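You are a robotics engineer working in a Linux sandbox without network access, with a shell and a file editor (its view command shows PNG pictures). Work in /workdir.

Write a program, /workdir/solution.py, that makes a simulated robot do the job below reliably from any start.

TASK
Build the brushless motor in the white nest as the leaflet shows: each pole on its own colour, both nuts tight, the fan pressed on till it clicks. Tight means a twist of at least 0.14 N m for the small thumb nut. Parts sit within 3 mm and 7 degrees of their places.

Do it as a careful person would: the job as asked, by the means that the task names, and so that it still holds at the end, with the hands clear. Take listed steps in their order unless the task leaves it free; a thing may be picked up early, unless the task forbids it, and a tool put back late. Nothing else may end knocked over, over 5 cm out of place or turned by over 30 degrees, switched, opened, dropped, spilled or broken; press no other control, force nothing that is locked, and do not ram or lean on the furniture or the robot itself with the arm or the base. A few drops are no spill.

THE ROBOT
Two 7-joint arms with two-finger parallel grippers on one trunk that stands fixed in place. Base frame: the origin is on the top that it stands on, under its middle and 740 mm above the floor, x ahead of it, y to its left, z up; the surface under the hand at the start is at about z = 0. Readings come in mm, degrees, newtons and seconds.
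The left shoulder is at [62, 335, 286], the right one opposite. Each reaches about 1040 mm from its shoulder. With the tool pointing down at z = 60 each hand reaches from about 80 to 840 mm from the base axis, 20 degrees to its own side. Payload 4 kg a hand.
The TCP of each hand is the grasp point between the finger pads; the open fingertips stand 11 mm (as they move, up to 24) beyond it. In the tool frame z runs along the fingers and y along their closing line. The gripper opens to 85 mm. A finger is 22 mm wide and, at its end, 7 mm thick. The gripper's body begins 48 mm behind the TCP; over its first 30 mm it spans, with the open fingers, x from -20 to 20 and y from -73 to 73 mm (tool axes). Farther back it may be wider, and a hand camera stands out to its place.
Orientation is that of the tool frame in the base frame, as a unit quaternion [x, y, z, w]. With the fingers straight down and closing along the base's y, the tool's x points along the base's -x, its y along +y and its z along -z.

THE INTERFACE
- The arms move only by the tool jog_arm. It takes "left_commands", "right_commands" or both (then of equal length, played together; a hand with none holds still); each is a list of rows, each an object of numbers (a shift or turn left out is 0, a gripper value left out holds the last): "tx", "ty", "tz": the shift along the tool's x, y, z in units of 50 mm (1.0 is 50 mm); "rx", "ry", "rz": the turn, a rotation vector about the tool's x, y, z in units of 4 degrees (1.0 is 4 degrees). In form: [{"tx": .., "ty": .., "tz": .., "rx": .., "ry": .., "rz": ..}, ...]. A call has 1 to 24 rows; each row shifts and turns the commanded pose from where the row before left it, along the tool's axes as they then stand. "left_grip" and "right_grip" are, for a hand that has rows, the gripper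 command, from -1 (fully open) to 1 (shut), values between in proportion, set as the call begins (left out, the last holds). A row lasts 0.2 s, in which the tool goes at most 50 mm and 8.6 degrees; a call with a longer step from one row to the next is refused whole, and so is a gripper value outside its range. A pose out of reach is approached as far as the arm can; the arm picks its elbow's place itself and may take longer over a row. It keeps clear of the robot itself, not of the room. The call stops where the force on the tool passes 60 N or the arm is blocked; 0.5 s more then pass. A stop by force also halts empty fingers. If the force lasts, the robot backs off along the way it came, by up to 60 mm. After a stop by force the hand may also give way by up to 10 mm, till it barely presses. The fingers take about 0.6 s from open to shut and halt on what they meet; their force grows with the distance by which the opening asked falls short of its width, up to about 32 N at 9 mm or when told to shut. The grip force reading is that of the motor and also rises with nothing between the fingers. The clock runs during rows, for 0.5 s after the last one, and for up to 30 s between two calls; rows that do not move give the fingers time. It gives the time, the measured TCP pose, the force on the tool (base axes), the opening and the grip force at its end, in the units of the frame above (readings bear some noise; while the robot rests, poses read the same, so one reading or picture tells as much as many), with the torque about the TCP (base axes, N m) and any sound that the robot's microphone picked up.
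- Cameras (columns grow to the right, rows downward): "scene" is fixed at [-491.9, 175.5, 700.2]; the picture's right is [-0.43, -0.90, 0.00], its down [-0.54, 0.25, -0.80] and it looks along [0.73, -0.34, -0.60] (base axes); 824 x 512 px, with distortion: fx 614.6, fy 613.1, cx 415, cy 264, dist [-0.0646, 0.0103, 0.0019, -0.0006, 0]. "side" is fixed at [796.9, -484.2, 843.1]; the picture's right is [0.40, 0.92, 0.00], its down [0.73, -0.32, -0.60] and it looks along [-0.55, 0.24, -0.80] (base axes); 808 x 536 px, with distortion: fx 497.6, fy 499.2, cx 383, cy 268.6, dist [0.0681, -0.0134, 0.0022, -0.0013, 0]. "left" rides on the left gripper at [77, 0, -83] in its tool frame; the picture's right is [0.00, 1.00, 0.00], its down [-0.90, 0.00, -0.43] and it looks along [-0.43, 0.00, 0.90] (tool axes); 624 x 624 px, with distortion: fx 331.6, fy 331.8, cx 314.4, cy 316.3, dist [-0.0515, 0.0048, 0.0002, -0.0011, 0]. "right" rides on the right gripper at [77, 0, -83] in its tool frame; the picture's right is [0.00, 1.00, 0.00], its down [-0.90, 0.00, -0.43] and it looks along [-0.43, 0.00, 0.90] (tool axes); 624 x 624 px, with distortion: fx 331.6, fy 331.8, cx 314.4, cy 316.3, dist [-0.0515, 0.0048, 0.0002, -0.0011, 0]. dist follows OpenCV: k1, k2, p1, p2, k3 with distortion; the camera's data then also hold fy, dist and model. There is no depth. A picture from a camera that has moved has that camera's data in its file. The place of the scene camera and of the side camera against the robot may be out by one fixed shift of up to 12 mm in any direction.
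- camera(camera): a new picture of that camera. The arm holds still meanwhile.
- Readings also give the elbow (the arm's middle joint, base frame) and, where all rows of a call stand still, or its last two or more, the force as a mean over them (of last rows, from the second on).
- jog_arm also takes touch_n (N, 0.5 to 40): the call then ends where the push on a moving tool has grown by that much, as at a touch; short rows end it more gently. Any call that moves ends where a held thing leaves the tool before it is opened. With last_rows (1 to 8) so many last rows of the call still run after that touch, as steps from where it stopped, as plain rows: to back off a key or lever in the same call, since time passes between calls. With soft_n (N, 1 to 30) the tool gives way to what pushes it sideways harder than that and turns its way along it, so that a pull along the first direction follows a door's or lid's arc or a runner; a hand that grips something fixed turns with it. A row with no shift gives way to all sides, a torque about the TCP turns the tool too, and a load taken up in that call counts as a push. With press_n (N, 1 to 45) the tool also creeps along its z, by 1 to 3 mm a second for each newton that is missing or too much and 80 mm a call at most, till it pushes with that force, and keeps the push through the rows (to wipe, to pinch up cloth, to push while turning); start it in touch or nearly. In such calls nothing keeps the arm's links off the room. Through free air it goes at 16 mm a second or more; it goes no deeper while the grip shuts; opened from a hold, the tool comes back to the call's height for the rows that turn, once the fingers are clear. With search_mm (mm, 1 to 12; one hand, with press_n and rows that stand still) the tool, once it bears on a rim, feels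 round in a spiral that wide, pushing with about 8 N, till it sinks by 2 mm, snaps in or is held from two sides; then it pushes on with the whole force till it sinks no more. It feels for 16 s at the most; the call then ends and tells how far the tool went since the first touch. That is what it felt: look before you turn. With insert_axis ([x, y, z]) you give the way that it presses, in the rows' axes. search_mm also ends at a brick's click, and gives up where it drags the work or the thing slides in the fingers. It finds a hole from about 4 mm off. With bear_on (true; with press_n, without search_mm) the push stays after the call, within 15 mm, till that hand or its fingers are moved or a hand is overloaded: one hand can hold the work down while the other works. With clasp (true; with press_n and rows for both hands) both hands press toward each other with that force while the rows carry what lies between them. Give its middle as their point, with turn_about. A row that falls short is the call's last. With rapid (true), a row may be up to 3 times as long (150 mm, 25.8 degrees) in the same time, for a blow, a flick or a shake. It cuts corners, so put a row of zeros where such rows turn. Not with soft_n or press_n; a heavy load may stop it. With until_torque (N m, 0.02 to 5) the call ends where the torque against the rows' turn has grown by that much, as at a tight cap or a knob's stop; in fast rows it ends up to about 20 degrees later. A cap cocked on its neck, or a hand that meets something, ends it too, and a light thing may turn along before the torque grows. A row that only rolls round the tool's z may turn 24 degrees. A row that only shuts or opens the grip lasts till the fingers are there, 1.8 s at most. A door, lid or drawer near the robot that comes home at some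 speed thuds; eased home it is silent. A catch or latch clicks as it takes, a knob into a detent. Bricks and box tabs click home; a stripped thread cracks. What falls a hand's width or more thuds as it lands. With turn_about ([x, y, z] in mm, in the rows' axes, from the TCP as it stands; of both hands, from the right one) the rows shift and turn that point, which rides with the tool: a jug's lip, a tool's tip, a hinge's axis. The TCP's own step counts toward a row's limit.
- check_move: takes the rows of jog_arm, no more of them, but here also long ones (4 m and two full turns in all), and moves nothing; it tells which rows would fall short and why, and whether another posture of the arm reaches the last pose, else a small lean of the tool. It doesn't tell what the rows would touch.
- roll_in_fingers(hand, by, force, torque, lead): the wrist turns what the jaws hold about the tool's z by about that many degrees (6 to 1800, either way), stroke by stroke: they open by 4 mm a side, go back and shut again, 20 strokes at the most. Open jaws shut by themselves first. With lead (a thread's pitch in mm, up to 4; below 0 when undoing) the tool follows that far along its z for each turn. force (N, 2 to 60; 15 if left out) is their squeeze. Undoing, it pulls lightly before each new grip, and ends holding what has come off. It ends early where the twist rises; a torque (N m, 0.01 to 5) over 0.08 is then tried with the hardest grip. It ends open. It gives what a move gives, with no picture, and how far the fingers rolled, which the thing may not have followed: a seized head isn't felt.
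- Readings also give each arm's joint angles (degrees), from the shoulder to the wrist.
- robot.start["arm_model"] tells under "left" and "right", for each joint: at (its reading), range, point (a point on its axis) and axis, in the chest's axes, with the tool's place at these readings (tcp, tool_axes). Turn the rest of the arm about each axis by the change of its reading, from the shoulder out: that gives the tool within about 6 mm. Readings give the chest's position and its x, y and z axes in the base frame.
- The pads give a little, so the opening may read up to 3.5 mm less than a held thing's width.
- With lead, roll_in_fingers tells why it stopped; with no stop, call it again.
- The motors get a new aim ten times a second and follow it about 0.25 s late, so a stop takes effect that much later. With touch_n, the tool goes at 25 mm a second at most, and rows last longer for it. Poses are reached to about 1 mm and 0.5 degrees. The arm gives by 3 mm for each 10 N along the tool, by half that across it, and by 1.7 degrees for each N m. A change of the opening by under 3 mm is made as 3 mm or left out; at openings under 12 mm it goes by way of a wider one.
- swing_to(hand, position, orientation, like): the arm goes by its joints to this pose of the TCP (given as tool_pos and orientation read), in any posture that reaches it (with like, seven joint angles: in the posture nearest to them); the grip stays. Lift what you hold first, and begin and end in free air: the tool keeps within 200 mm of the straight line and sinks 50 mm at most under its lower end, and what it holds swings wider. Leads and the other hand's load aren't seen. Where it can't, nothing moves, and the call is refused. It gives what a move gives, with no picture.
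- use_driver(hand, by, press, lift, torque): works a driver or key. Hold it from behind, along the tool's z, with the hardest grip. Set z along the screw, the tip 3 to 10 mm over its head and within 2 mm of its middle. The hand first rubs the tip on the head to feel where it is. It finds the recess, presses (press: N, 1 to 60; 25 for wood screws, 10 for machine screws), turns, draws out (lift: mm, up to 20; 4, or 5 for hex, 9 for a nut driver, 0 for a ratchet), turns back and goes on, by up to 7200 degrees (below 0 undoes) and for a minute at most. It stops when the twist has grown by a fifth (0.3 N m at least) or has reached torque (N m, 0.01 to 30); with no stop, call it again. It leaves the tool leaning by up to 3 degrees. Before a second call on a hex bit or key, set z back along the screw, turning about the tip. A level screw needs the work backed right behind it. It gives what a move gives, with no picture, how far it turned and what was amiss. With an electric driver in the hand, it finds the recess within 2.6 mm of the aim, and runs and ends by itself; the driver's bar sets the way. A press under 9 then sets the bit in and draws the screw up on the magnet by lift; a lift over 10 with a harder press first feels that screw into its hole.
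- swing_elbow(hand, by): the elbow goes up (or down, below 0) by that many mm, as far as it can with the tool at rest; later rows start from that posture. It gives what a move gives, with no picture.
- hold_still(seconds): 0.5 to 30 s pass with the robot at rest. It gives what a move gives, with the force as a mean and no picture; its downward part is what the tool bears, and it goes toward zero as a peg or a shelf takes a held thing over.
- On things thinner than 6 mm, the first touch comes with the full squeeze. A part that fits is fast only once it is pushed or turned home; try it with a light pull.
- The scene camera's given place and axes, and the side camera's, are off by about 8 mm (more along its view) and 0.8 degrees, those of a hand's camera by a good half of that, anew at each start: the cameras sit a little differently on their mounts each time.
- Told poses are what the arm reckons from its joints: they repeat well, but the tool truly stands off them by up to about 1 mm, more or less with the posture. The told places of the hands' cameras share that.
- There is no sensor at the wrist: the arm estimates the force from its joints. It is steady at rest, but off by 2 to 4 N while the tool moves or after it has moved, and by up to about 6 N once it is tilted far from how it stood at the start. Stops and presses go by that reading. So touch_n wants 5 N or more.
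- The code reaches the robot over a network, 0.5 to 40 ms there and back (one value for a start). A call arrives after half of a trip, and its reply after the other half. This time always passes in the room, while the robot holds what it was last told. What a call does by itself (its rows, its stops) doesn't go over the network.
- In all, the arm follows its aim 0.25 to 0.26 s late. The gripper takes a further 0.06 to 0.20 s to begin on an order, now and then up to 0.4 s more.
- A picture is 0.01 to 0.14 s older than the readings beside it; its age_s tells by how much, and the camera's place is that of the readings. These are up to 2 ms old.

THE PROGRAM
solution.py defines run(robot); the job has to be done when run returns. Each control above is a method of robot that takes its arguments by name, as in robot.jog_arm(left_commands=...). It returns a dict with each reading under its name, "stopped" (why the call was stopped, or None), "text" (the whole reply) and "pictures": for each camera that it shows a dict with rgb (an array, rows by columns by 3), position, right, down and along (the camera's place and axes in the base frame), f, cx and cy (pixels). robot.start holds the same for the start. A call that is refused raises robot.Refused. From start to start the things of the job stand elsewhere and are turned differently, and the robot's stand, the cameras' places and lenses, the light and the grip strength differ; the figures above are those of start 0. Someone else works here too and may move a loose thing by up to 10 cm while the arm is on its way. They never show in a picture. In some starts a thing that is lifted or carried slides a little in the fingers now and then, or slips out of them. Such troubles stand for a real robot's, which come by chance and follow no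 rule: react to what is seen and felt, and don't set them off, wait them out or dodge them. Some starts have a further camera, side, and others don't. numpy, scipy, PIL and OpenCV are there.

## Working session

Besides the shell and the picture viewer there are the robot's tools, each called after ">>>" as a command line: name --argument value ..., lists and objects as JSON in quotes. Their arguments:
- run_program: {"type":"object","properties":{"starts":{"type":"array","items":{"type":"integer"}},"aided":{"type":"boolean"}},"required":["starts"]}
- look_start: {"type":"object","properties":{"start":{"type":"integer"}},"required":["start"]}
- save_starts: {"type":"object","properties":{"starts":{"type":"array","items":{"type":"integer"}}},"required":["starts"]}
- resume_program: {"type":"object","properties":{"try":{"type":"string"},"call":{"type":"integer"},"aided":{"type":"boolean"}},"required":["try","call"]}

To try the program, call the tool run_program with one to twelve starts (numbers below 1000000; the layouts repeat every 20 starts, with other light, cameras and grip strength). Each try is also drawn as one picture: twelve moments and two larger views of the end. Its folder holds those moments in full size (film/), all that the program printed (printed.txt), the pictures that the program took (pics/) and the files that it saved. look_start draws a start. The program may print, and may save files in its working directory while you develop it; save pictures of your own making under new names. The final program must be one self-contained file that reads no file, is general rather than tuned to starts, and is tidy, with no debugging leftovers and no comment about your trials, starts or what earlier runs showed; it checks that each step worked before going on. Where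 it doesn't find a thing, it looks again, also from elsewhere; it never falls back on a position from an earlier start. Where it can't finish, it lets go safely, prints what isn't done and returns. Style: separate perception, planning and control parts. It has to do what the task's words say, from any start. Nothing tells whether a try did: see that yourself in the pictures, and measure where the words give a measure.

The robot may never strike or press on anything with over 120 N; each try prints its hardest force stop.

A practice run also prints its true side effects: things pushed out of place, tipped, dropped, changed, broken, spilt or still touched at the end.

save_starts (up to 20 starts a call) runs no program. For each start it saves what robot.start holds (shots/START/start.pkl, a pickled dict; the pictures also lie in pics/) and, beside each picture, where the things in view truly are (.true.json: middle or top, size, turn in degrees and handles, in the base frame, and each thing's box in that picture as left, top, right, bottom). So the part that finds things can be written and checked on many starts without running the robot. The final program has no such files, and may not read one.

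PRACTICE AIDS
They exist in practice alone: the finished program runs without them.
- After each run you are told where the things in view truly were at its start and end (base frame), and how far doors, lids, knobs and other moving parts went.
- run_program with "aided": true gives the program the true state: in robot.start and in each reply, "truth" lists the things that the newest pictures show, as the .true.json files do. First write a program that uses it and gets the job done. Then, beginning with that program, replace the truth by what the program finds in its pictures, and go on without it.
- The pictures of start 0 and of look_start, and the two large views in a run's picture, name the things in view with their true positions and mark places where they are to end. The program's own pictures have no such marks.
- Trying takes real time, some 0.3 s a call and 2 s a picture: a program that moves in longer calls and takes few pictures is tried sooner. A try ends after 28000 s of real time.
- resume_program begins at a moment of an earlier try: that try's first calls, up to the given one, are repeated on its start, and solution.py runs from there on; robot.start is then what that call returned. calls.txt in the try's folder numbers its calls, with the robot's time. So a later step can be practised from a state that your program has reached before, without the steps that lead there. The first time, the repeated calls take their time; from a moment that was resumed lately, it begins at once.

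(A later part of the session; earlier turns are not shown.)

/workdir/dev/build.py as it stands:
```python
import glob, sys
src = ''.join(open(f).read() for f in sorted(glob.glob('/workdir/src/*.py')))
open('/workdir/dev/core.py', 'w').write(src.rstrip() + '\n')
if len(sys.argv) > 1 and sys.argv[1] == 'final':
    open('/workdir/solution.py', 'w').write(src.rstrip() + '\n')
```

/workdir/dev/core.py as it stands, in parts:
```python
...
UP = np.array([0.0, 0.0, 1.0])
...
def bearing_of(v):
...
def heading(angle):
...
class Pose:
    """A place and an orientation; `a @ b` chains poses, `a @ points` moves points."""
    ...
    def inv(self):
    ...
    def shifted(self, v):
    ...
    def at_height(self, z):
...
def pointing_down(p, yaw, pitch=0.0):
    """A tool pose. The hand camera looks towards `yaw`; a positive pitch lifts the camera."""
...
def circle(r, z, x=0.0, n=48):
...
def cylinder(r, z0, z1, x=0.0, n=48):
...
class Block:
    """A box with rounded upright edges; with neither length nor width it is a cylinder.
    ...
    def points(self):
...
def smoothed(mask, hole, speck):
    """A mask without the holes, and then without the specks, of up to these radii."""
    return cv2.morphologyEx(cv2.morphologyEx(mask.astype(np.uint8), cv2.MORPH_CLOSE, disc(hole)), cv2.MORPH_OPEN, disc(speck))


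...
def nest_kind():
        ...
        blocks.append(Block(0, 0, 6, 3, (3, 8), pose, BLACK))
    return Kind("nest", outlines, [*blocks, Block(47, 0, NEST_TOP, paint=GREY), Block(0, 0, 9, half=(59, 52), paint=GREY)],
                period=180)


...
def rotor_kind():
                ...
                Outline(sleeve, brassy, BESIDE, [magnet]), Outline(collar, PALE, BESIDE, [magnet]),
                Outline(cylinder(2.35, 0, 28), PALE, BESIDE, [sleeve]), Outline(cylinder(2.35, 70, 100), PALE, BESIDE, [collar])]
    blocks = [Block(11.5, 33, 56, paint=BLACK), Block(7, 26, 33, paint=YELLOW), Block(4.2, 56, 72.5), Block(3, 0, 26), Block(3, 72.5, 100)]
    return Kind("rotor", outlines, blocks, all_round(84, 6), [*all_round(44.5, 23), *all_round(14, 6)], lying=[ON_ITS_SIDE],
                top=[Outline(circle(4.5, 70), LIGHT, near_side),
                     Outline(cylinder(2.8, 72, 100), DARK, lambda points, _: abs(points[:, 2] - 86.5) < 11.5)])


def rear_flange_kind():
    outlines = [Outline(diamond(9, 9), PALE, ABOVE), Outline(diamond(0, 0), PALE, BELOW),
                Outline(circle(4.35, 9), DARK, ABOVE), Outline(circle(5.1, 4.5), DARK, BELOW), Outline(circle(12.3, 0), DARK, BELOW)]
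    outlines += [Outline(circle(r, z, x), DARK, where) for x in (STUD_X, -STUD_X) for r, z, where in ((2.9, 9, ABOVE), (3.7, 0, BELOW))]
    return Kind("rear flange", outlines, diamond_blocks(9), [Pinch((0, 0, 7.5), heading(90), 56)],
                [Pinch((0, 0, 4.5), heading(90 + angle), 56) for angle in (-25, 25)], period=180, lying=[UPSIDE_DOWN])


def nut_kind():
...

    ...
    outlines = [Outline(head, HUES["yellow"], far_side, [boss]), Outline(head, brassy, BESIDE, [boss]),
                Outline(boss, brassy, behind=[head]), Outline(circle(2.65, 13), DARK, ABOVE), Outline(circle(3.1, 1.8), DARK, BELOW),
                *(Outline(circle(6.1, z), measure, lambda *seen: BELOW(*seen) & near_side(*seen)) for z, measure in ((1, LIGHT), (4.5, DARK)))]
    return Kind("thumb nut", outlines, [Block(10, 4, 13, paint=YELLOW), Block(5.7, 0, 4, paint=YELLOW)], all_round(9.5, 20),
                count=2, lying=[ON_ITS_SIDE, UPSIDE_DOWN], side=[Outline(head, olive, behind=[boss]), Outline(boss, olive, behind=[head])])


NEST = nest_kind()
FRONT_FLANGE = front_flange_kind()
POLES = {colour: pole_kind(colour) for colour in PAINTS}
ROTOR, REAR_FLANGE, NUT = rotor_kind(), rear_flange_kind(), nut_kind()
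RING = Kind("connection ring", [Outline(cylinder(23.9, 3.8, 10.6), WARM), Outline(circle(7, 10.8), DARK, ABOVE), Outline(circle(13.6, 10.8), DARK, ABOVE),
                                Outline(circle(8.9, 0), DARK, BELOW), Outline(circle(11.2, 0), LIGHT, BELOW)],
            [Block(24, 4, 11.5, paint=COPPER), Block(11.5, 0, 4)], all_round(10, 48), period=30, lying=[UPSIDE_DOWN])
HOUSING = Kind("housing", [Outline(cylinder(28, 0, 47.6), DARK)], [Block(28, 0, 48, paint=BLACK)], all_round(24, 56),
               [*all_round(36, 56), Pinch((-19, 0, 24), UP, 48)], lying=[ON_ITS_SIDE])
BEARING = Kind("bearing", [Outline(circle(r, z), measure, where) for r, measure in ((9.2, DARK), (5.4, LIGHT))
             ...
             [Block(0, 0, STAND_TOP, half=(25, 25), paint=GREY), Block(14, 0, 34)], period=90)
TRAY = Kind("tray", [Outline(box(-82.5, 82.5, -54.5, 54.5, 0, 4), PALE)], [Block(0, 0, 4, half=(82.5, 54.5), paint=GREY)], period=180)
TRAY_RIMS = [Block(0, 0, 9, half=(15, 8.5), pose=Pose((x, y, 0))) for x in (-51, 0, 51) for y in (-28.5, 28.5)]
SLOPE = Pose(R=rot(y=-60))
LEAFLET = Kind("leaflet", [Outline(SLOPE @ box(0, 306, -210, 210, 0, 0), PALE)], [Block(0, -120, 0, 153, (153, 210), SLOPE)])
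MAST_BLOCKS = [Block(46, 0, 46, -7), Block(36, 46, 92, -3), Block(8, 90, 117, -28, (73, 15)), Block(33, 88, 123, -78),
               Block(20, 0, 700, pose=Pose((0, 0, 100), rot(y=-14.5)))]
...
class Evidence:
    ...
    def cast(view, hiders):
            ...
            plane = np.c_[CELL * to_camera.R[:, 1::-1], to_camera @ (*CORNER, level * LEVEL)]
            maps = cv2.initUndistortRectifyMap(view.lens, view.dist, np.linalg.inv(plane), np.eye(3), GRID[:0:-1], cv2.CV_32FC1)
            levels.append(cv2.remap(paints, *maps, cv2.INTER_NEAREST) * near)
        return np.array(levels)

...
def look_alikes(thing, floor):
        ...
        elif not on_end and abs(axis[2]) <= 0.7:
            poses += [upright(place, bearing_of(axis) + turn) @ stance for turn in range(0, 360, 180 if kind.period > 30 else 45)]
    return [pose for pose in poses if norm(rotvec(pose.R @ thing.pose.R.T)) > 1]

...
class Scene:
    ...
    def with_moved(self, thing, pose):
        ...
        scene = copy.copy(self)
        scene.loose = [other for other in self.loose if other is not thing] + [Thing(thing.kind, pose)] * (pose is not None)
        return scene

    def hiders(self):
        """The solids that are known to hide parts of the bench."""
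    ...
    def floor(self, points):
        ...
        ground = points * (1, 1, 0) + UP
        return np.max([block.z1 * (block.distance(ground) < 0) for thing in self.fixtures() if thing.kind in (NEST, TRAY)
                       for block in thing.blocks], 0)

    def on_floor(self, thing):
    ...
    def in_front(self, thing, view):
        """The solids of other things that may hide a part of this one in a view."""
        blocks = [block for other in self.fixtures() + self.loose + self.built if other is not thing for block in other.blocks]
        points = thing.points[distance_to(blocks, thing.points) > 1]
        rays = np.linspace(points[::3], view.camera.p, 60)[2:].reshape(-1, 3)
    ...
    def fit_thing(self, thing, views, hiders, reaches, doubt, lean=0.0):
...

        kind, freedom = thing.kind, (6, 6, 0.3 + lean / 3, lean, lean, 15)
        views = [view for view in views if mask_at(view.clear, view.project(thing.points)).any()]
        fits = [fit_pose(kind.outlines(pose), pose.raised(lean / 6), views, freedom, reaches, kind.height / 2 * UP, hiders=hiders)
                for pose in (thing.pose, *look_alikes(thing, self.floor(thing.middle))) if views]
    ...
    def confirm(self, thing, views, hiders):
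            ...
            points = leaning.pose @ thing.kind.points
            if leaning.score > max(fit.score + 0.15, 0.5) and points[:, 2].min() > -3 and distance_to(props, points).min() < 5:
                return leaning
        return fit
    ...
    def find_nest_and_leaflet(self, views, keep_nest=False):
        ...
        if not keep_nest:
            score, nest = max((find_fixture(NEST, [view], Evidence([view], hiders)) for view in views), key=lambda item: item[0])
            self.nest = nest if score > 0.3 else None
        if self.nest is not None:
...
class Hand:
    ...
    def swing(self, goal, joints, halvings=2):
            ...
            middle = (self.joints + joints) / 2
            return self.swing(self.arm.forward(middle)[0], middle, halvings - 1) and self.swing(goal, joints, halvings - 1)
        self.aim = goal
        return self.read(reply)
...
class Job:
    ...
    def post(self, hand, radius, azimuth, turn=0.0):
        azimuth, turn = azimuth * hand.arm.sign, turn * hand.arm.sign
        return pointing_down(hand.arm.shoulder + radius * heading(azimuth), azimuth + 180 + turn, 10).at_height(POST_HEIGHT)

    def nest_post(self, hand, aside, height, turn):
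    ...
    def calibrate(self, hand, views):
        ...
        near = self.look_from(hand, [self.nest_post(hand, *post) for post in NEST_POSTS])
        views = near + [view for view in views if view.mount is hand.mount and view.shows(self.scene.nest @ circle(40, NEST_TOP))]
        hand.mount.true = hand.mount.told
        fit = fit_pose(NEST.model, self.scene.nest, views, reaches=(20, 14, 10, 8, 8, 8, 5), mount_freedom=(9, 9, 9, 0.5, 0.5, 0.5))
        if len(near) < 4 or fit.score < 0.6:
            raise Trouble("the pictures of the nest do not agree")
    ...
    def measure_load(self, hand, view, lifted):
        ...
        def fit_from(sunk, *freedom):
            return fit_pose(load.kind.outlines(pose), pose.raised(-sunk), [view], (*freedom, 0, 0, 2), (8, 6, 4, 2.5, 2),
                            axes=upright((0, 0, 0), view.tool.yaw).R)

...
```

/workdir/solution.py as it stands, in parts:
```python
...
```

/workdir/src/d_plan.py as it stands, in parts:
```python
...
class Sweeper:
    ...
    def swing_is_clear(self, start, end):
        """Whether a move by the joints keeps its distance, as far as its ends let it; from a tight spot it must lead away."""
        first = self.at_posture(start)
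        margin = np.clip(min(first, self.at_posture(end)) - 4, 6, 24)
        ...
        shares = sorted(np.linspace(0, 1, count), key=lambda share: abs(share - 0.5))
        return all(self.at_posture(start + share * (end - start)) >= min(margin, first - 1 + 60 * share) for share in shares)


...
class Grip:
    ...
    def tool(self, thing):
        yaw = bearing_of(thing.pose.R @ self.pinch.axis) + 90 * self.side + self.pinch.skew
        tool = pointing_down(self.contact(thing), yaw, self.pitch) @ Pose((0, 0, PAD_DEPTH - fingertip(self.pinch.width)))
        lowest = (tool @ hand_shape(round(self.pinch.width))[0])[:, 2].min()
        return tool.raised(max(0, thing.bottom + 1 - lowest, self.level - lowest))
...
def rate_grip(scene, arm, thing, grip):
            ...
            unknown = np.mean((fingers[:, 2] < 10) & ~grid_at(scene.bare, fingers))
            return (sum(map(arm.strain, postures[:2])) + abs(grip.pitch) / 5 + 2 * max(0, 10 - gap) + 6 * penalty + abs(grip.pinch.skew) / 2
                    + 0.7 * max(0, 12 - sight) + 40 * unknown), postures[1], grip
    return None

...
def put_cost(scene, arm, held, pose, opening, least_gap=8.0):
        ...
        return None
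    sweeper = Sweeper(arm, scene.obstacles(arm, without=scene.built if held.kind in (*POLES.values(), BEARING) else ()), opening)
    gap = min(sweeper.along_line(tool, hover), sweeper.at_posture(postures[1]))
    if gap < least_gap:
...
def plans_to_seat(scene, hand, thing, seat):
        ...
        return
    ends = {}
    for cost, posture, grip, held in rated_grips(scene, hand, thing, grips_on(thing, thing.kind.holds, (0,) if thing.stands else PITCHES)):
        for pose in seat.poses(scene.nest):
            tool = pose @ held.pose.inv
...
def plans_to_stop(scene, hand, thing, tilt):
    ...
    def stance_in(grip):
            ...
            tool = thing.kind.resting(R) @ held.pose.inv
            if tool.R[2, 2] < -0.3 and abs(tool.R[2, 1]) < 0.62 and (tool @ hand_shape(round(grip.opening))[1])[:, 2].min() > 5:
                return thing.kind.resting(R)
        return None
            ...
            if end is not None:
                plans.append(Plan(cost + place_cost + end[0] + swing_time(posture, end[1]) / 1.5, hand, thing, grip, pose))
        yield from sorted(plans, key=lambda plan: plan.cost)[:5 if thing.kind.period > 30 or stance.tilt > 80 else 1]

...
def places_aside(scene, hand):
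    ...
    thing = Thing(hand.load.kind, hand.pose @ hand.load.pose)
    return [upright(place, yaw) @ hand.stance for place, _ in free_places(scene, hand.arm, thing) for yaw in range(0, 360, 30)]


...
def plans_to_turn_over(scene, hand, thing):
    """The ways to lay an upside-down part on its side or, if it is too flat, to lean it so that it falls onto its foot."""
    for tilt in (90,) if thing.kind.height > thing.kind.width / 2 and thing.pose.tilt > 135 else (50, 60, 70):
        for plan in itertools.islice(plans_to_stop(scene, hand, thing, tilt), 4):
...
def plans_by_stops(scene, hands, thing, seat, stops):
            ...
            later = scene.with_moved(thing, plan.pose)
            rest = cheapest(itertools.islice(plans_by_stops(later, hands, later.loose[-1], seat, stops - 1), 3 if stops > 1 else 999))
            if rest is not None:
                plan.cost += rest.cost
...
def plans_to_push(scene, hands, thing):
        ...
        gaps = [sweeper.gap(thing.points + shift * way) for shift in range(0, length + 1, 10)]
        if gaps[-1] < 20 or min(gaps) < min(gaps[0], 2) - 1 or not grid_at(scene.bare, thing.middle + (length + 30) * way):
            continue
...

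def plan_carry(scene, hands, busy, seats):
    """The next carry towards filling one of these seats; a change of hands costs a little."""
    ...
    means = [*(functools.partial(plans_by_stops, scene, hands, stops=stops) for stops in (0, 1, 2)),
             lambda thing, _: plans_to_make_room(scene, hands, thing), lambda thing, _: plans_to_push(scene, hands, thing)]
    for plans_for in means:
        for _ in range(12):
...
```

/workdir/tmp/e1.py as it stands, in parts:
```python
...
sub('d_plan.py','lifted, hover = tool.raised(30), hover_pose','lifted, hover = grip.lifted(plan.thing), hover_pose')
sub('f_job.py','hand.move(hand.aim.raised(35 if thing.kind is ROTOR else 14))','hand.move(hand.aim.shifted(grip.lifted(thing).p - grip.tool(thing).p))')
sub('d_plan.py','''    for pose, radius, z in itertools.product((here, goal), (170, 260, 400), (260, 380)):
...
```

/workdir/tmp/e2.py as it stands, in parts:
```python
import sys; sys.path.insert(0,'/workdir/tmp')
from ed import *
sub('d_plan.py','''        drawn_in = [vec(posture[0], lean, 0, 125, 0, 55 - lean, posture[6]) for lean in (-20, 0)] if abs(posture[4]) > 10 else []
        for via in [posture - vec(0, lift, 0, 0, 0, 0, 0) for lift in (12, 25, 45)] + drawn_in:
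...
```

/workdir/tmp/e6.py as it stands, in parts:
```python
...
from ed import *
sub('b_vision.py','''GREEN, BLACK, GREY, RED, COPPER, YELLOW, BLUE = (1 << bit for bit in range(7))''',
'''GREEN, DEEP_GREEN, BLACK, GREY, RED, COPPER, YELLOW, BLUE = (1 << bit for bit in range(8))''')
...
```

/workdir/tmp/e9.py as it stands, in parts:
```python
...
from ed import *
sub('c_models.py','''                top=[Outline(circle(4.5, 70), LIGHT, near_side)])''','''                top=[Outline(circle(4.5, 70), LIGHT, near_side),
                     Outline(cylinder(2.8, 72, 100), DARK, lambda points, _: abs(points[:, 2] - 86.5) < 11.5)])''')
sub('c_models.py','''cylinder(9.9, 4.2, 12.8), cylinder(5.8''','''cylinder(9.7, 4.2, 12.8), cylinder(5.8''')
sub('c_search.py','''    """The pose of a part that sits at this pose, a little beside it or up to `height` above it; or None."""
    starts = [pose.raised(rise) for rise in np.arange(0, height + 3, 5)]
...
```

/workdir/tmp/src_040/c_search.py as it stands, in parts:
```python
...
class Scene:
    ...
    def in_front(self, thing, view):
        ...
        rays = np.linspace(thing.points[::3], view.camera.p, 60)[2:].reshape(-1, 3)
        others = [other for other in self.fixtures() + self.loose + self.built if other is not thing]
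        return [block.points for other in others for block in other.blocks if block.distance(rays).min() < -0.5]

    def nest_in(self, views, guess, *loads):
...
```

```bash
cd /workdir; cp dev/core.py tmp/core_before_tidy.py; cat > tmp/e3.py <<'E'
import sys; sys.path.insert(0,'/workdir/tmp')
from ed import *
sub('b_vision.py','''    return cv2.morphologyEx(cv2.morphologyEx(mask.astype(np.uint8), cv2.MORPH_CLOSE, disc(hole)), cv2.MORPH_OPEN, disc(speck))
''','''    closed = cv2.morphologyEx(mask.astype(np.uint8), cv2.MORPH_CLOSE, disc(hole))
    return cv2.morphologyEx(closed, cv2.MORPH_OPEN, disc(speck))
''')
sub('c_models.py','''    return Kind("nest", outlines, [*blocks, Block(47, 0, NEST_TOP, paint=GREY), Block(0, 0, 9, half=(59, 52), paint=GREY)],
                period=180)
''','''    blocks += [Block(47, 0, NEST_TOP, paint=GREY), Block(0, 0, 9, half=(59, 52), paint=GREY)]
    return Kind("nest", outlines, blocks, period=180)
''')
between('c_models.py','                Outline(cylinder(2.35, 0, 28), PALE','def rear_flange_kind','''                Outline(cylinder(2.35, 0, 28), PALE, BESIDE, [sleeve]),
                Outline(cylinder(2.35, 70, 100), PALE, BESIDE, [collar])]
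    blocks = [Block(11.5, 33, 56, paint=BLACK), Block(7, 26, 33, paint=YELLOW), Block(4.2, 56, 72.5),
              Block(3, 0, 26), Block(3, 72.5, 100)]
    return Kind("rotor", outlines, blocks, all_round(84, 6), [*all_round(44.5, 23), *all_round(14, 6)],
                lying=[ON_ITS_SIDE],
                top=[Outline(circle(4.5, 70), LIGHT, near_side),
                     Outline(cylinder(2.8, 72, 100), DARK, lambda points, _: abs(points[:, 2] - 86.5) < 11.5)])


''')
sub('c_models.py','''Outline(circle(5.1, 4.5), DARK, BELOW), Outline(circle(12.3, 0), DARK, BELOW)]
    outlines += [Outline(circle(r, z, x), DARK, where) for x in (STUD_X, -STUD_X) for r, z, where in ((2.9, 9, ABOVE), (3.7, 0, BELOW))]
''','''Outline(circle(5.1, 4.5), DARK, BELOW),
                Outline(circle(12.3, 0), DARK, BELOW)]
    outlines += [Outline(circle(r, z, x), DARK, where)
                 for x in (STUD_X, -STUD_X) for r, z, where in ((2.9, 9, ABOVE), (3.7, 0, BELOW))]
''')
between('c_models.py','                Outline(boss, brassy, behind=[head]), Outline(circle(2.65','NEST = nest_kind()','''                Outline(boss, brassy, behind=[head]), Outline(circle(2.65, 13), DARK, ABOVE),
                Outline(circle(3.1, 1.8), DARK, BELOW),
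                *(Outline(circle(6.1, z), measure, lambda *seen: BELOW(*seen) & near_side(*seen))
                  for z, measure in ((1, LIGHT), (4.5, DARK)))]
    return Kind("thumb nut", outlines, [Block(10, 4, 13, paint=YELLOW), Block(5.7, 0, 4, paint=YELLOW)],
                all_round(9.5, 20), count=2, lying=[ON_ITS_SIDE, UPSIDE_DOWN],
                side=[Outline(head, olive, behind=[boss]), Outline(boss, olive, behind=[head])])


''')
sub('c_models.py','''RING = Kind("connection ring", [Outline(cylinder(23.9, 3.8, 10.6), WARM), Outline(circle(7, 10.8), DARK, ABOVE), Outline(circle(13.6, 10.8), DARK, ABOVE),
                                Outline(circle(8.9, 0), DARK, BELOW), Outline(circle(11.2, 0), LIGHT, BELOW)],
''','''RING = Kind("connection ring",
            [Outline(cylinder(23.9, 3.8, 10.6), WARM),
             Outline(circle(7, 10.8), DARK, ABOVE), Outline(circle(13.6, 10.8), DARK, ABOVE),
             Outline(circle(8.9, 0), DARK, BELOW), Outline(circle(11.2, 0), LIGHT, BELOW)],
''')
sub('c_models.py','''0, 4), PALE)], [Block(0, 0, 4, half=(82.5''','''0, 4), PALE)],
            [Block(0, 0, 4, half=(82.5''')
sub('c_models.py','''0, 0), PALE)], [Block(0, -120''','''0, 0), PALE)],
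               [Block(0, -120''')
sub('c_search.py','''np.linalg.inv(plane), np.eye(3), GRID[:0:-1], cv2''','''np.linalg.inv(plane), np.eye(3),
                                               GRID[:0:-1], cv2''')
sub('c_search.py','''bearing_of(axis) + turn) @ stance for turn''','''bearing_of(axis) + turn) @ stance
                      for turn''')
sub('c_search.py','''        scene.loose = [other for other in self.loose if other is not thing] + [Thing(thing.kind, pose)] * (pose is not None)
''','''        scene.loose = [other for other in self.loose if other is not thing]
        if pose is not None:
            scene.loose.append(Thing(thing.kind, pose))
''')
sub('c_search.py','''        return np.max([block.z1 * (block.distance(ground) < 0) for thing in self.fixtures() if thing.kind in (NEST, TRAY)
                       for block in thing.blocks], 0)
''','''        blocks = [block for thing in self.fixtures() if thing.kind in (NEST, TRAY) for block in thing.blocks]
        return np.max([block.z1 * (block.distance(ground) < 0) for block in blocks], 0)
''')
sub('c_search.py','''        blocks = [block for other in self.fixtures() + self.loose + self.built if other is not thing for block in other.blocks]
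''','''        others = [other for other in self.fixtures() + self.loose + self.built if other is not thing]
        blocks = [block for other in others for block in other.blocks]
''')
sub('c_search.py','''        kind, freedom = thing.kind, (6, 6, 0.3 + lean / 3, lean, lean, 15)
''','''        kind, freedom, pivot = thing.kind, (6, 6, 0.3 + lean / 3, lean, lean, 15), thing.kind.height / 2 * UP
''')
sub('c_search.py','reaches, kind.height / 2 * UP, hiders=hiders)','reaches, pivot, hiders=hiders)')
sub('c_search.py','''            if leaning.score > max(fit.score + 0.15, 0.5) and points[:, 2].min() > -3 and distance_to(props, points).min() < 5:
''','''            propped = points[:, 2].min() > -3 and distance_to(props, points).min() < 5
            if propped and leaning.score > max(fit.score + 0.15, 0.5):
''')
sub('c_search.py','''            score, nest = max((find_fixture(NEST, [view], Evidence([view], hiders)) for view in views), key=lambda item: item[0])
''','''            found = [find_fixture(NEST, [view], Evidence([view], hiders)) for view in views]
            score, nest = max(found, key=lambda item: item[0])
''')
sub('d_plan.py','''        """Whether a move by the joints keeps its distance, as far as its ends let it; from a tight spot it must lead away."""
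''','''        """Whether a move by the joints keeps as much distance as its ends let it, and leads out of a tight spot."""
''')
sub('d_plan.py','''first - 1 + 60 * share) for share in shares)''','''first - 1 + 60 * share)
                   for share in shares)''')
sub('d_plan.py','''        tool = pointing_down(self.contact(thing), yaw, self.pitch) @ Pose((0, 0, PAD_DEPTH - fingertip(self.pinch.width)))
''','''        pads = pointing_down(self.contact(thing), yaw, self.pitch)
        tool = pads @ Pose((0, 0, PAD_DEPTH - fingertip(self.pinch.width)))
''')
sub('d_plan.py','''            return (sum(map(arm.strain, postures[:2])) + abs(grip.pitch) / 5 + 2 * max(0, 10 - gap) + 6 * penalty + abs(grip.pinch.skew) / 2
                    + 0.7 * max(0, 12 - sight) + 40 * unknown), postures[1], grip
''','''            cost = sum(map(arm.strain, postures[:2])) + abs(grip.pitch) / 5 + abs(grip.pinch.skew) / 2 + 6 * penalty
            return cost + 2 * max(0, 10 - gap) + 0.7 * max(0, 12 - sight) + 40 * unknown, postures[1], grip
''')
sub('d_plan.py','''    sweeper = Sweeper(arm, scene.obstacles(arm, without=scene.built if held.kind in (*POLES.values(), BEARING) else ()), opening)
''','''    may_touch = scene.built if held.kind in (*POLES.values(), BEARING) else ()
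    sweeper = Sweeper(arm, scene.obstacles(arm, without=may_touch), opening)
''')
sub('d_plan.py','''    ends = {}
    for cost, posture, grip, held in rated_grips(scene, hand, thing, grips_on(thing, thing.kind.holds, (0,) if thing.stands else PITCHES)):
''','''    grips, ends = grips_on(thing, thing.kind.holds, (0,) if thing.stands else PITCHES), {}
    for cost, posture, grip, held in rated_grips(scene, hand, thing, grips):
''')
sub('d_plan.py','''            if tool.R[2, 2] < -0.3 and abs(tool.R[2, 1]) < 0.62 and (tool @ hand_shape(round(grip.opening))[1])[:, 2].min() > 5:
''','''            body = tool @ hand_shape(round(grip.opening))[1]
            if tool.R[2, 2] < -0.3 and abs(tool.R[2, 1]) < 0.62 and body[:, 2].min() > 5:
''')
sub('d_plan.py','''                plans.append(Plan(cost + place_cost + end[0] + swing_time(posture, end[1]) / 1.5, hand, thing, grip, pose))
''','''                total = cost + place_cost + end[0] + swing_time(posture, end[1]) / 1.5
                plans.append(Plan(total, hand, thing, grip, pose))
''')
sub('d_plan.py','''@ hand.stance for place, _ in''','''@ hand.stance
            for place, _ in''')
sub('d_plan.py','''    """The ways to lay an upside-down part on its side or, if it is too flat, to lean it so that it falls onto its foot."""
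''','''    """The ways to lay an upside-down part on its side, or to lean a flat one so that it falls onto its foot."""
''')
sub('d_plan.py','''            rest = cheapest(itertools.islice(plans_by_stops(later, hands, later.loose[-1], seat, stops - 1), 3 if stops > 1 else 999))
''','''            onward = plans_by_stops(later, hands, later.loose[-1], seat, stops - 1)
            rest = cheapest(itertools.islice(onward, 3 if stops > 1 else None))
''')
between('d_plan.py','        if gaps[-1] < 20 or min(gaps)','def plan_carry','''        open_mat = gaps[-1] >= 20 and grid_at(scene.bare, thing.middle + (length + 30) * way)
        if not open_mat or min(gaps) < min(gaps[0], 2) - 1:
            continue
        behind = thing.middle * (1, 1, 0) + ((offsets @ way).min() - 16) * way
        ahead = thing.points[(np.abs(offsets @ heading(angle + 90)) < 11) & (offsets @ way < 0), 2]
        levels = [level + 1 for level in LEVELS if level == 1 or np.any(ahead > level + 7)]
        for level, side in itertools.product(levels, (1, -1)):
            grip = Grip(Pinch(thing.pose.inv @ (behind + (level + PAD_DEPTH) * UP), way @ thing.pose.R, 0), side, 0, 0)
            start, rated = grip.tool(thing), rate_grip(scene, hand.arm, thing, grip)
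            end = start.shifted(length * way)
            reaches = rated and hand.arm.can_use(hand.arm.posture_near(end, rated[1]))
            if reaches and sweeper.along_line(start, end) >= 1.5:
                cost = rated[0] + length / 4 + level - min(gaps[-1], 40) / 4
                yield Plan(cost, hand, thing, grip, thing.pose.shifted(length * way))


''')
sub('d_plan.py','''hands, thing), lambda thing, _: plans_to_push''','''hands, thing),
             lambda thing, _: plans_to_push''')
sub('e_control.py','''            return self.swing(self.arm.forward(middle)[0], middle, halvings - 1) and self.swing(goal, joints, halvings - 1)
''','''            halves = ((self.arm.forward(middle)[0], middle), (goal, joints))
            return all(self.swing(*half, halvings - 1) for half in halves)
''')
sub('f_job.py','''        return pointing_down(hand.arm.shoulder + radius * heading(azimuth), azimuth + 180 + turn, 10).at_height(POST_HEIGHT)
''','''        place = hand.arm.shoulder + radius * heading(azimuth)
        return pointing_down(place, azimuth + 180 + turn, 10).at_height(POST_HEIGHT)
''')
sub('f_job.py','''        views = near + [view for view in views if view.mount is hand.mount and view.shows(self.scene.nest @ circle(40, NEST_TOP))]
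''','''        rim = self.scene.nest @ circle(40, NEST_TOP)
        views = near + [view for view in views if view.mount is hand.mount and view.shows(rim)]
''')
sub('f_job.py','''8, 8, 8, 5), mount_freedom''','''8, 8, 8, 5),
                       mount_freedom''')
sub('f_job.py','''[view], (*freedom, 0, 0, 2), (8, 6, 4, 2.5, 2),
                            axes=upright''','''[view], (*freedom, 0, 0, 2),
                            (8, 6, 4, 2.5, 2), axes=upright''')
E
python3 tmp/e3.py; python3 dev/build.py; awk 'length>120 {print FILENAME": "FNR": "length": "$0}' src/*.py; cat > tmp/unused.py <<'E'
import ast,re,collections,builtins
s=open('/workdir/dev/core.py').read(); t=ast.parse(s)
names=collections.Counter(re.findall(r'[A-Za-z_]\w*',s))
for n in ast.walk(t):
    if isinstance(n,(ast.FunctionDef,ast.ClassDef)) and names[n.name]<2 and not n.name.startswith('__'): print('unused def',n.name)
    if isinstance(n,ast.Name) and isinstance(n.ctx,ast.Store) and names[n.id]<2: print('unused var',n.id)
    if isinstance(n,ast.Attribute) and isinstance(n.ctx,ast.Store) and len(re.findall(r'\.'+n.attr+r'\b',s))<2: print('unused attr',n.attr)
for f in ast.walk(t):
    if isinstance(f,ast.FunctionDef):
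        loads={n.id for n in ast.walk(f) if isinstance(n,ast.Name) and isinstance(n.ctx,ast.Load)}
        st={n.id for n in ast.walk(f) if isinstance(n,ast.Name) and isinstance(n.ctx,ast.Store)}|{a.arg for a in f.args.args}
        if st-loads-{'_','self'}: print(f.name,'unused locals',st-loads-{'_','self'})
import symtable
def walk(tb,glob):
    for sym in tb.get_symbols():
        if sym.is_global() and sym.is_referenced() and sym.get_name() not in glob and not hasattr(builtins,sym.get_name()): print('undefined',tb.get_name(),sym.get_name())
    for c in tb.get_children(): walk(c,glob)
tb=symtable.symtable(s,'core','exec'); walk(tb,{x.get_name() for x in tb.get_symbols() if x.is_assigned() or x.is_imported() or x.is_namespace()})
E
python3 tmp/unused.py; cat tmp/y2_60.txt | cut -c1-130
```

```text
unused def run
== 60
```

```bash
cd /workdir; sleep 60; cat tmp/y2_60.txt | cut -c1-130; python3 dev/build.py final; cp solution.py tmp/solution_044.py; cp -r src tmp/src_044; python3 -c "import solution" && wc -l solution.py
```

```text
== 60
 | housing -1 [ 74 207] t0->[230 100] t0 pitch-10 w56/72 lev1.0 c19 40s shun 0
2103 solution.py
```

>>> run_program --starts '[228,230,231,232,235,236]' --aided false

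```text
start 228: the program ran to its end; ended at 1216 s after 553 calls; force stops 0; side effects: none; picture: runs/044_start228/film.png
truly, at the start (base frame, mm): front flange middle [486.0, 400.0, 36.0], turned 84.0 degrees; red stator pole middle [262.0, -256.0, 18.0], turned 150.0 degrees; yellow stator pole middle [116.0, -232.0, 18.0], turned -173.0 degrees; blue stator pole middle [121.0, -105.0, 18.0], turned -37.0 degrees; red stator pole middle [287.0, 150.0, 18.0], turned 132.0 degrees; yellow stator pole middle [382.0, -269.0, 18.0], turned 95.0 degrees; blue stator pole middle [172.0, -191.0, 18.0], turned -120.0 degrees; magnet rotor middle [395.0, 175.0, 56.0], turned -90.0 degrees; connection ring middle [381.0, -25.0, 6.0], turned -91.0 degrees; stator housing middle [327.0, 399.0, 24.0], turned 155.0 degrees; rear bearing middle [439.0, -230.0, 4.0], turned -43.0 degrees; rear flange middle [473.0, -111.0, 5.0], turned -162.0 degrees; small thumb nut middle [432.0, 59.0, 7.0], turned -81.0 degrees; small thumb nut middle [137.0, -40.0, 7.0], turned -45.0 degrees; cooling fan middle [262.0, 227.0, 8.0], turned -33.0 degrees; leaflet middle [642.0, -11.0, 133.0], turned -91.0 degrees
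truly, at the end (base frame, mm): front flange middle [300.0, 50.0, 68.0], turned 90.0 degrees; red stator pole middle [310.0, 34.0, 58.0], turned -61.0 degrees; yellow stator pole middle [319.0, 50.0, 58.0], turned -2.0 degrees; blue stator pole middle [310.0, 66.0, 58.0], turned 59.0 degrees; red stator pole middle [291.0, 66.0, 58.0], turned 119.0 degrees; yellow stator pole middle [282.0, 50.0, 58.0], turned 179.0 degrees; blue stator pole middle [291.0, 34.0, 58.0], turned -122.0 degrees; magnet rotor middle [300.0, 50.0, 64.0], turned -106.0 degrees; connection ring middle [300.0, 50.0, 78.0], turned -91.0 degrees; stator housing middle [301.0, 50.0, 64.0], turned 38.0 degrees; rear bearing middle [300.0, 50.0, 90.0], turned 28.0 degrees; rear flange middle [300.0, 50.0, 93.0], turned -90.0 degrees; small thumb nut middle [300.0, 14.0, 104.0], turned -115.0 degrees; small thumb nut middle [300.0, 86.0, 104.0], turned 5.0 degrees; cooling fan middle [301.0, 50.0, 112.0], turned -61.0 degrees
The motor is built.

start 230: the program ran to its end; ended at 1416 s after 618 calls; force stops 0; side effects: none; picture: runs/044_start230/film.png
truly, at the start (base frame, mm): front flange middle [416.0, 261.0, 36.0], turned 105.0 degrees; red stator pole middle [526.0, -181.0, 18.0], turned -68.0 degrees; yellow stator pole middle [233.0, -96.0, 18.0], turned 134.0 degrees; blue stator pole middle [185.0, -360.0, 18.0], turned 31.0 degrees; red stator pole middle [430.0, -246.0, 18.0], turned 91.0 degrees; yellow stator pole middle [252.0, 121.0, 18.0], turned -118.0 degrees; blue stator pole middle [148.0, 3.0, 18.0], turned 73.0 degrees; magnet rotor middle [395.0, 125.0, 56.0], turned -90.0 degrees; connection ring middle [445.0, -33.0, 6.0], turned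 -64.0 degrees; stator housing middle [125.0, 69.0, 24.0], turned 47.0 degrees; rear bearing middle [496.0, -290.0, 4.0], turned -23.0 degrees; rear flange middle [455.0, -159.0, 5.0], turned -82.0 degrees; small thumb nut middle [314.0, -396.0, 7.0], turned 25.0 degrees; small thumb nut middle [302.0, -349.0, 7.0], turned 52.0 degrees; cooling fan middle [293.0, 336.0, 8.0], turned -90.0 degrees; leaflet middle [627.0, 80.0, 133.0], turned -96.0 degrees
truly, at the end (base frame, mm): front flange middle [300.0, 0.0, 68.0], turned 90.0 degrees; yellow stator pole middle [319.0, 0.0, 58.0], turned -1.0 degrees; blue stator pole middle [291.0, -16.0, 58.0], turned -120.0 degrees; yellow stator pole middle [282.0, 0.0, 58.0], turned 179.0 degrees; blue stator pole middle [310.0, 16.0, 58.0], turned 60.0 degrees; magnet rotor middle [301.0, 0.0, 64.0], turned -94.0 degrees; connection ring middle [301.0, 0.0, 78.0], turned -92.0 degrees; stator housing middle [300.0, 1.0, 64.0], turned 60.0 degrees; rear bearing middle [301.0, 0.0, 90.0], turned -24.0 degrees; rear flange middle [301.0, 0.0, 93.0], turned -90.0 degrees; small thumb nut middle [301.0, -36.0, 104.0], turned 16.0 degrees; small thumb nut middle [300.0, 36.0, 104.0], turned 134.0 degrees; cooling fan middle [301.0, 0.0, 112.0], turned -171.0 degrees
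Trouble: the housing is not where it was
The motor is built.

start 231: the program ran to its end; ended at 1638 s after 738 calls; force stops 0; side effects: none; picture: runs/044_start231/film.png
truly, at the start (base frame, mm): front flange middle [225.0, 163.0, 36.0], turned 63.0 degrees; red stator pole middle [257.0, -32.0, 6.0], turned 168.0 degrees; yellow stator pole middle [451.0, 206.0, 18.0], turned -18.0 degrees; blue stator pole middle [464.0, 40.0, 18.0], turned -112.0 degrees; red stator pole middle [428.0, -7.0, 18.0], turned 138.0 degrees; yellow stator pole middle [407.0, 48.0, 18.0], turned -35.0 degrees; blue stator pole middle [133.0, 35.0, 18.0], turned -66.0 degrees; magnet rotor middle [395.0, 175.0, 56.0], turned -90.0 degrees; connection ring middle [391.0, 340.0, 6.0], turned -46.0 degrees; stator housing middle [170.0, 333.0, 24.0], turned -79.0 degrees; rear bearing middle [312.0, 182.0, 4.0], turned -61.0 degrees; rear flange middle [437.0, -288.0, 5.0], turned -123.0 degrees; small thumb nut middle [105.0, -208.0, 7.0], turned -100.0 degrees; small thumb nut middle [399.0, -119.0, 7.0], turned 29.0 degrees; cooling fan middle [289.0, 265.0, 8.0], turned 57.0 degrees; leaflet middle [625.0, -49.0, 133.0], turned -90.0 degrees
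truly, at the end (base frame, mm): front flange middle [300.0, 50.0, 68.0], turned 91.0 degrees; red stator pole middle [290.0, 67.0, 58.0], turned 121.0 degrees; yellow stator pole middle [318.0, 51.0, 58.0], turned 0.0 degrees; blue stator pole middle [291.0, 34.0, 58.0], turned -119.0 degrees; red stator pole middle [310.0, 34.0, 58.0], turned -59.0 degrees; yellow stator pole middle [282.0, 50.0, 58.0], turned -178.0 degrees; blue stator pole middle [309.0, 67.0, 58.0], turned 61.0 degrees; magnet rotor middle [300.0, 50.0, 64.0], turned -112.0 degrees; connection ring middle [300.0, 51.0, 78.0], turned -149.0 degrees; stator housing middle [300.0, 50.0, 64.0], turned -73.0 degrees; rear bearing middle [300.0, 50.0, 90.0], turned -60.0 degrees; rear flange middle [300.0, 50.0, 93.0], turned -89.0 degrees; small thumb nut middle [300.0, 86.0, 104.0], turned -127.0 degrees; small thumb nut middle [301.0, 14.0, 104.0], turned 13.0 degrees; cooling fan middle [300.0, 50.0, 112.0], turned 75.0 degrees
Trouble: the connection ring is not where it was
The motor is built.

start 232: the program ran to its end; ended at 1338 s after 616 calls; force stops 0; side effects: none; picture: runs/044_start232/film.png
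truly, at the start (base frame, mm): front flange middle [173.0, 223.0, 36.0], turned 49.0 degrees; red stator pole middle [462.0, -319.0, 18.0], turned 159.0 degrees; yellow stator pole middle [241.0, -351.0, 18.0], turned 60.0 degrees; blue stator pole middle [169.0, -26.0, 18.0], turned -155.0 degrees; red stator pole middle [400.0, -429.0, 18.0], turned 9.0 degrees; yellow stator pole middle [67.0, -228.0, 18.0], turned -33.0 degrees; blue stator pole middle [345.0, -123.0, 18.0], turned 131.0 degrees; magnet rotor middle [395.0, 75.0, 56.0], turned -90.0 degrees; connection ring middle [407.0, 274.0, 6.0], turned 134.0 degrees; stator housing middle [447.0, -11.0, 24.0], turned -153.0 degrees; rear bearing middle [179.0, -228.0, 4.0], turned 107.0 degrees; rear flange middle [272.0, 73.0, 5.0], turned -18.0 degrees; small thumb nut middle [444.0, -83.0, 7.0], turned 96.0 degrees; small thumb nut middle [453.0, -186.0, 7.0], turned 95.0 degrees; cooling fan middle [351.0, 354.0, 8.0], turned 42.0 degrees; leaflet middle [618.0, 59.0, 133.0], turned -96.0 degrees
truly, at the end (base frame, mm): front flange middle [300.0, -50.0, 68.0], turned 90.0 degrees; red stator pole middle [309.0, -66.0, 58.0], turned -62.0 degrees; yellow stator pole middle [282.0, -50.0, 58.0], turned 179.0 degrees; blue stator pole middle [309.0, -34.0, 58.0], turned 59.0 degrees; red stator pole middle [291.0, -33.0, 58.0], turned 119.0 degrees; yellow stator pole middle [319.0, -50.0, 58.0], turned -2.0 degrees; blue stator pole middle [291.0, -66.0, 58.0], turned -121.0 degrees; connection ring middle [300.0, -50.0, 78.0], turned 178.0 degrees; stator housing middle [300.0, -50.0, 64.0], turned -165.0 degrees; rear bearing middle [300.0, -50.0, 90.0], turned 107.0 degrees; rear flange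 middle [300.0, -51.0, 93.0], turned -90.0 degrees; small thumb nut middle [300.0, -86.0, 104.0], turned 54.0 degrees; small thumb nut middle [300.0, -14.0, 104.0], turned 27.0 degrees; cooling fan middle [300.0, -50.0, 112.0], turned 16.0 degrees
The motor is built.

start 235: the program ran to its end; ended at 1236 s after 558 calls; force stops 0; side effects: none; picture: runs/044_start235/film.png
truly, at the start (base frame, mm): front flange middle [96.0, 55.0, 36.0], turned 83.0 degrees; red stator pole middle [328.0, -57.0, 18.0], turned -101.0 degrees; yellow stator pole middle [225.0, 141.0, 18.0], turned -174.0 degrees; blue stator pole middle [468.0, -230.0, 18.0], turned 25.0 degrees; red stator pole middle [374.0, -162.0, 18.0], turned 104.0 degrees; yellow stator pole middle [225.0, -189.0, 22.0], turned -126.0 degrees; blue stator pole middle [164.0, -72.0, 18.0], turned 110.0 degrees; magnet rotor middle [345.0, 125.0, 56.0], turned -90.0 degrees; connection ring middle [201.0, 347.0, 6.0], turned 136.0 degrees; stator housing middle [154.0, 211.0, 24.0], turned -71.0 degrees; rear bearing middle [285.0, 110.0, 4.0], turned -94.0 degrees; rear flange middle [333.0, -348.0, 5.0], turned 141.0 degrees; small thumb nut middle [213.0, -323.0, 7.0], turned 50.0 degrees; small thumb nut middle [391.0, -95.0, 7.0], turned -43.0 degrees; cooling fan middle [281.0, 421.0, 8.0], turned 78.0 degrees; leaflet middle [578.0, 32.0, 133.0], turned -104.0 degrees
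truly, at the end (base frame, mm): front flange middle [250.0, 0.0, 68.0], turned 90.0 degrees; red stator pole middle [260.0, -16.0, 58.0], turned -60.0 degrees; yellow stator pole middle [232.0, 0.0, 58.0], turned -180.0 degrees; blue stator pole middle [260.0, 16.0, 58.0], turned 58.0 degrees; red stator pole middle [241.0, 16.0, 58.0], turned 119.0 degrees; yellow stator pole middle [269.0, 0.0, 58.0], turned 0.0 degrees; blue stator pole middle [241.0, -16.0, 58.0], turned -121.0 degrees; magnet rotor middle [250.0, 0.0, 64.0], turned -93.0 degrees; connection ring middle [250.0, 0.0, 78.0], turned 61.0 degrees; stator housing middle [250.0, 0.0, 64.0], turned -115.0 degrees; rear bearing middle [250.0, 0.0, 90.0], turned -111.0 degrees; rear flange middle [250.0, 0.0, 93.0], turned -89.0 degrees; small thumb nut middle [250.0, 36.0, 104.0], turned -17.0 degrees; small thumb nut middle [250.0, -36.0, 104.0], turned -34.0 degrees; cooling fan middle [250.0, 0.0, 112.0], turned 67.0 degrees
The motor is built.

start 236: the program ran to its end; ended at 1080 s after 500 calls; force stops 0; side effects: none; picture: runs/044_start236/film.png
truly, at the start (base frame, mm): front flange middle [276.0, 154.0, 36.0], turned 41.0 degrees; red stator pole middle [117.0, -230.0, 18.0], turned -133.0 degrees; yellow stator pole middle [-60.0, -149.0, 18.0], turned 142.0 degrees; blue stator pole middle [144.0, 132.0, 18.0], turned -156.0 degrees; red stator pole middle [-85.0, 38.0, 18.0], turned 99.0 degrees; yellow stator pole middle [240.0, -133.0, 18.0], turned 153.0 degrees; blue stator pole middle [23.0, -218.0, 18.0], turned 170.0 degrees; magnet rotor middle [332.0, 57.0, 56.0], turned -135.0 degrees; connection ring middle [435.0, 26.0, 6.0], turned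 -68.0 degrees; stator housing middle [401.0, 245.0, 24.0], turned -111.0 degrees; rear bearing middle [217.0, -47.0, 4.0], turned -90.0 degrees; rear flange middle [-129.0, -244.0, 5.0], turned 150.0 degrees; small thumb nut middle [42.0, 63.0, 7.0], turned 35.0 degrees; small thumb nut middle [108.0, 91.0, 7.0], turned -147.0 degrees; cooling fan middle [375.0, 366.0, 8.0], turned 178.0 degrees; leaflet middle [458.0, -167.0, 133.0], turned -137.0 degrees
truly, at the end (base frame, mm): front flange middle [177.0, 35.0, 68.0], turned 45.0 degrees; red stator pole middle [172.0, 17.0, 58.0], turned -105.0 degrees; yellow stator pole middle [190.0, 22.0, 58.0], turned -45.0 degrees; blue stator pole middle [195.0, 40.0, 58.0], turned 16.0 degrees; red stator pole middle [-31.0, 139.0, 18.0], turned 90.0 degrees; yellow stator pole middle [164.0, 48.0, 58.0], turned 135.0 degrees; blue stator pole middle [159.0, 30.0, 58.0], turned -165.0 degrees; magnet rotor middle [332.0, 57.0, 56.0], turned -135.0 degrees; connection ring middle [435.0, 26.0, 6.0], turned -68.0 degrees; stator housing middle [401.0, 245.0, 24.0], turned -111.0 degrees; rear bearing middle [217.0, -47.0, 4.0], turned -90.0 degrees; rear flange middle [-129.0, -244.0, 5.0], turned 150.0 degrees; small thumb nut middle [42.0, 63.0, 7.0], turned 35.0 degrees; small thumb nut middle [108.0, 91.0, 7.0], turned -147.0 degrees; cooling fan middle [375.0, 366.0, 8.0], turned 178.0 degrees
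Trouble: the nest or the leaflet was not found
Trouble: the nest or the leaflet was not found
Trouble: the nest or the leaflet was not found
Trouble: the nest or the leaflet was not found
Trouble: the nest or the leaflet was not found
Trouble: the red pole would not come into a good grip
Trouble: the motor could not be looked at
Trouble: the motor could not be looked at
Trouble: the motor could not be looked at
Trouble: the motor could not be looked at
Trouble: the motor could not be looked at
Not done: red pole, rotor, connection ring, housing, bearing, rear flange, thumb nut, thumb nut, fan
```

```bash
cd /workdir; ls runs/044_start236; tail -42 runs/044_start236/calls.txt | cut -c1-260
```

```text
calls.txt
film
film.png
pics
printed.txt
solution.py
459 1000.0 s jog_arm
460 1000.0 s camera
461 1000.8 s jog_arm
462 1003.5 s jog_arm
463 1004.2 s jog_arm
464 1005.0 s jog_arm
465 1005.7 s jog_arm
466 1006.6 s jog_arm
467 1006.6 s camera
468 1007.3 s jog_arm
469 1009.1 s swing_to
470 1009.1 s camera
471 1009.8 s jog_arm
472 1010.5 s jog_arm
473 1011.3 s jog_arm
474 1013.7 s jog_arm
475 1014.4 s jog_arm
476 1015.3 s jog_arm
477 1016.2 s jog_arm
478 1047.1 s jog_arm
479 1048.1 s jog_arm
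480 1050.4 s jog_arm
481 1051.3 s jog_arm
482 1054.3 s jog_arm
483 1055.2 s jog_arm
484 1055.9 s jog_arm
485 1057.0 s jog_arm
486 1059.9 s jog_arm
487 1061.0 s jog_arm
488 1061.9 s jog_arm
489 1063.2 s jog_arm
490 1066.5 s jog_arm
491 1067.4 s jog_arm
492 1068.2 s jog_arm
493 1069.1 s jog_arm
494 1072.3 s jog_arm
495 1073.4 s jog_arm
496 1074.1 s jog_arm
497 1075.0 s jog_arm
498 1078.3 s jog_arm
499 1079.2 s jog_arm
500 1079.9 s jog_arm
```

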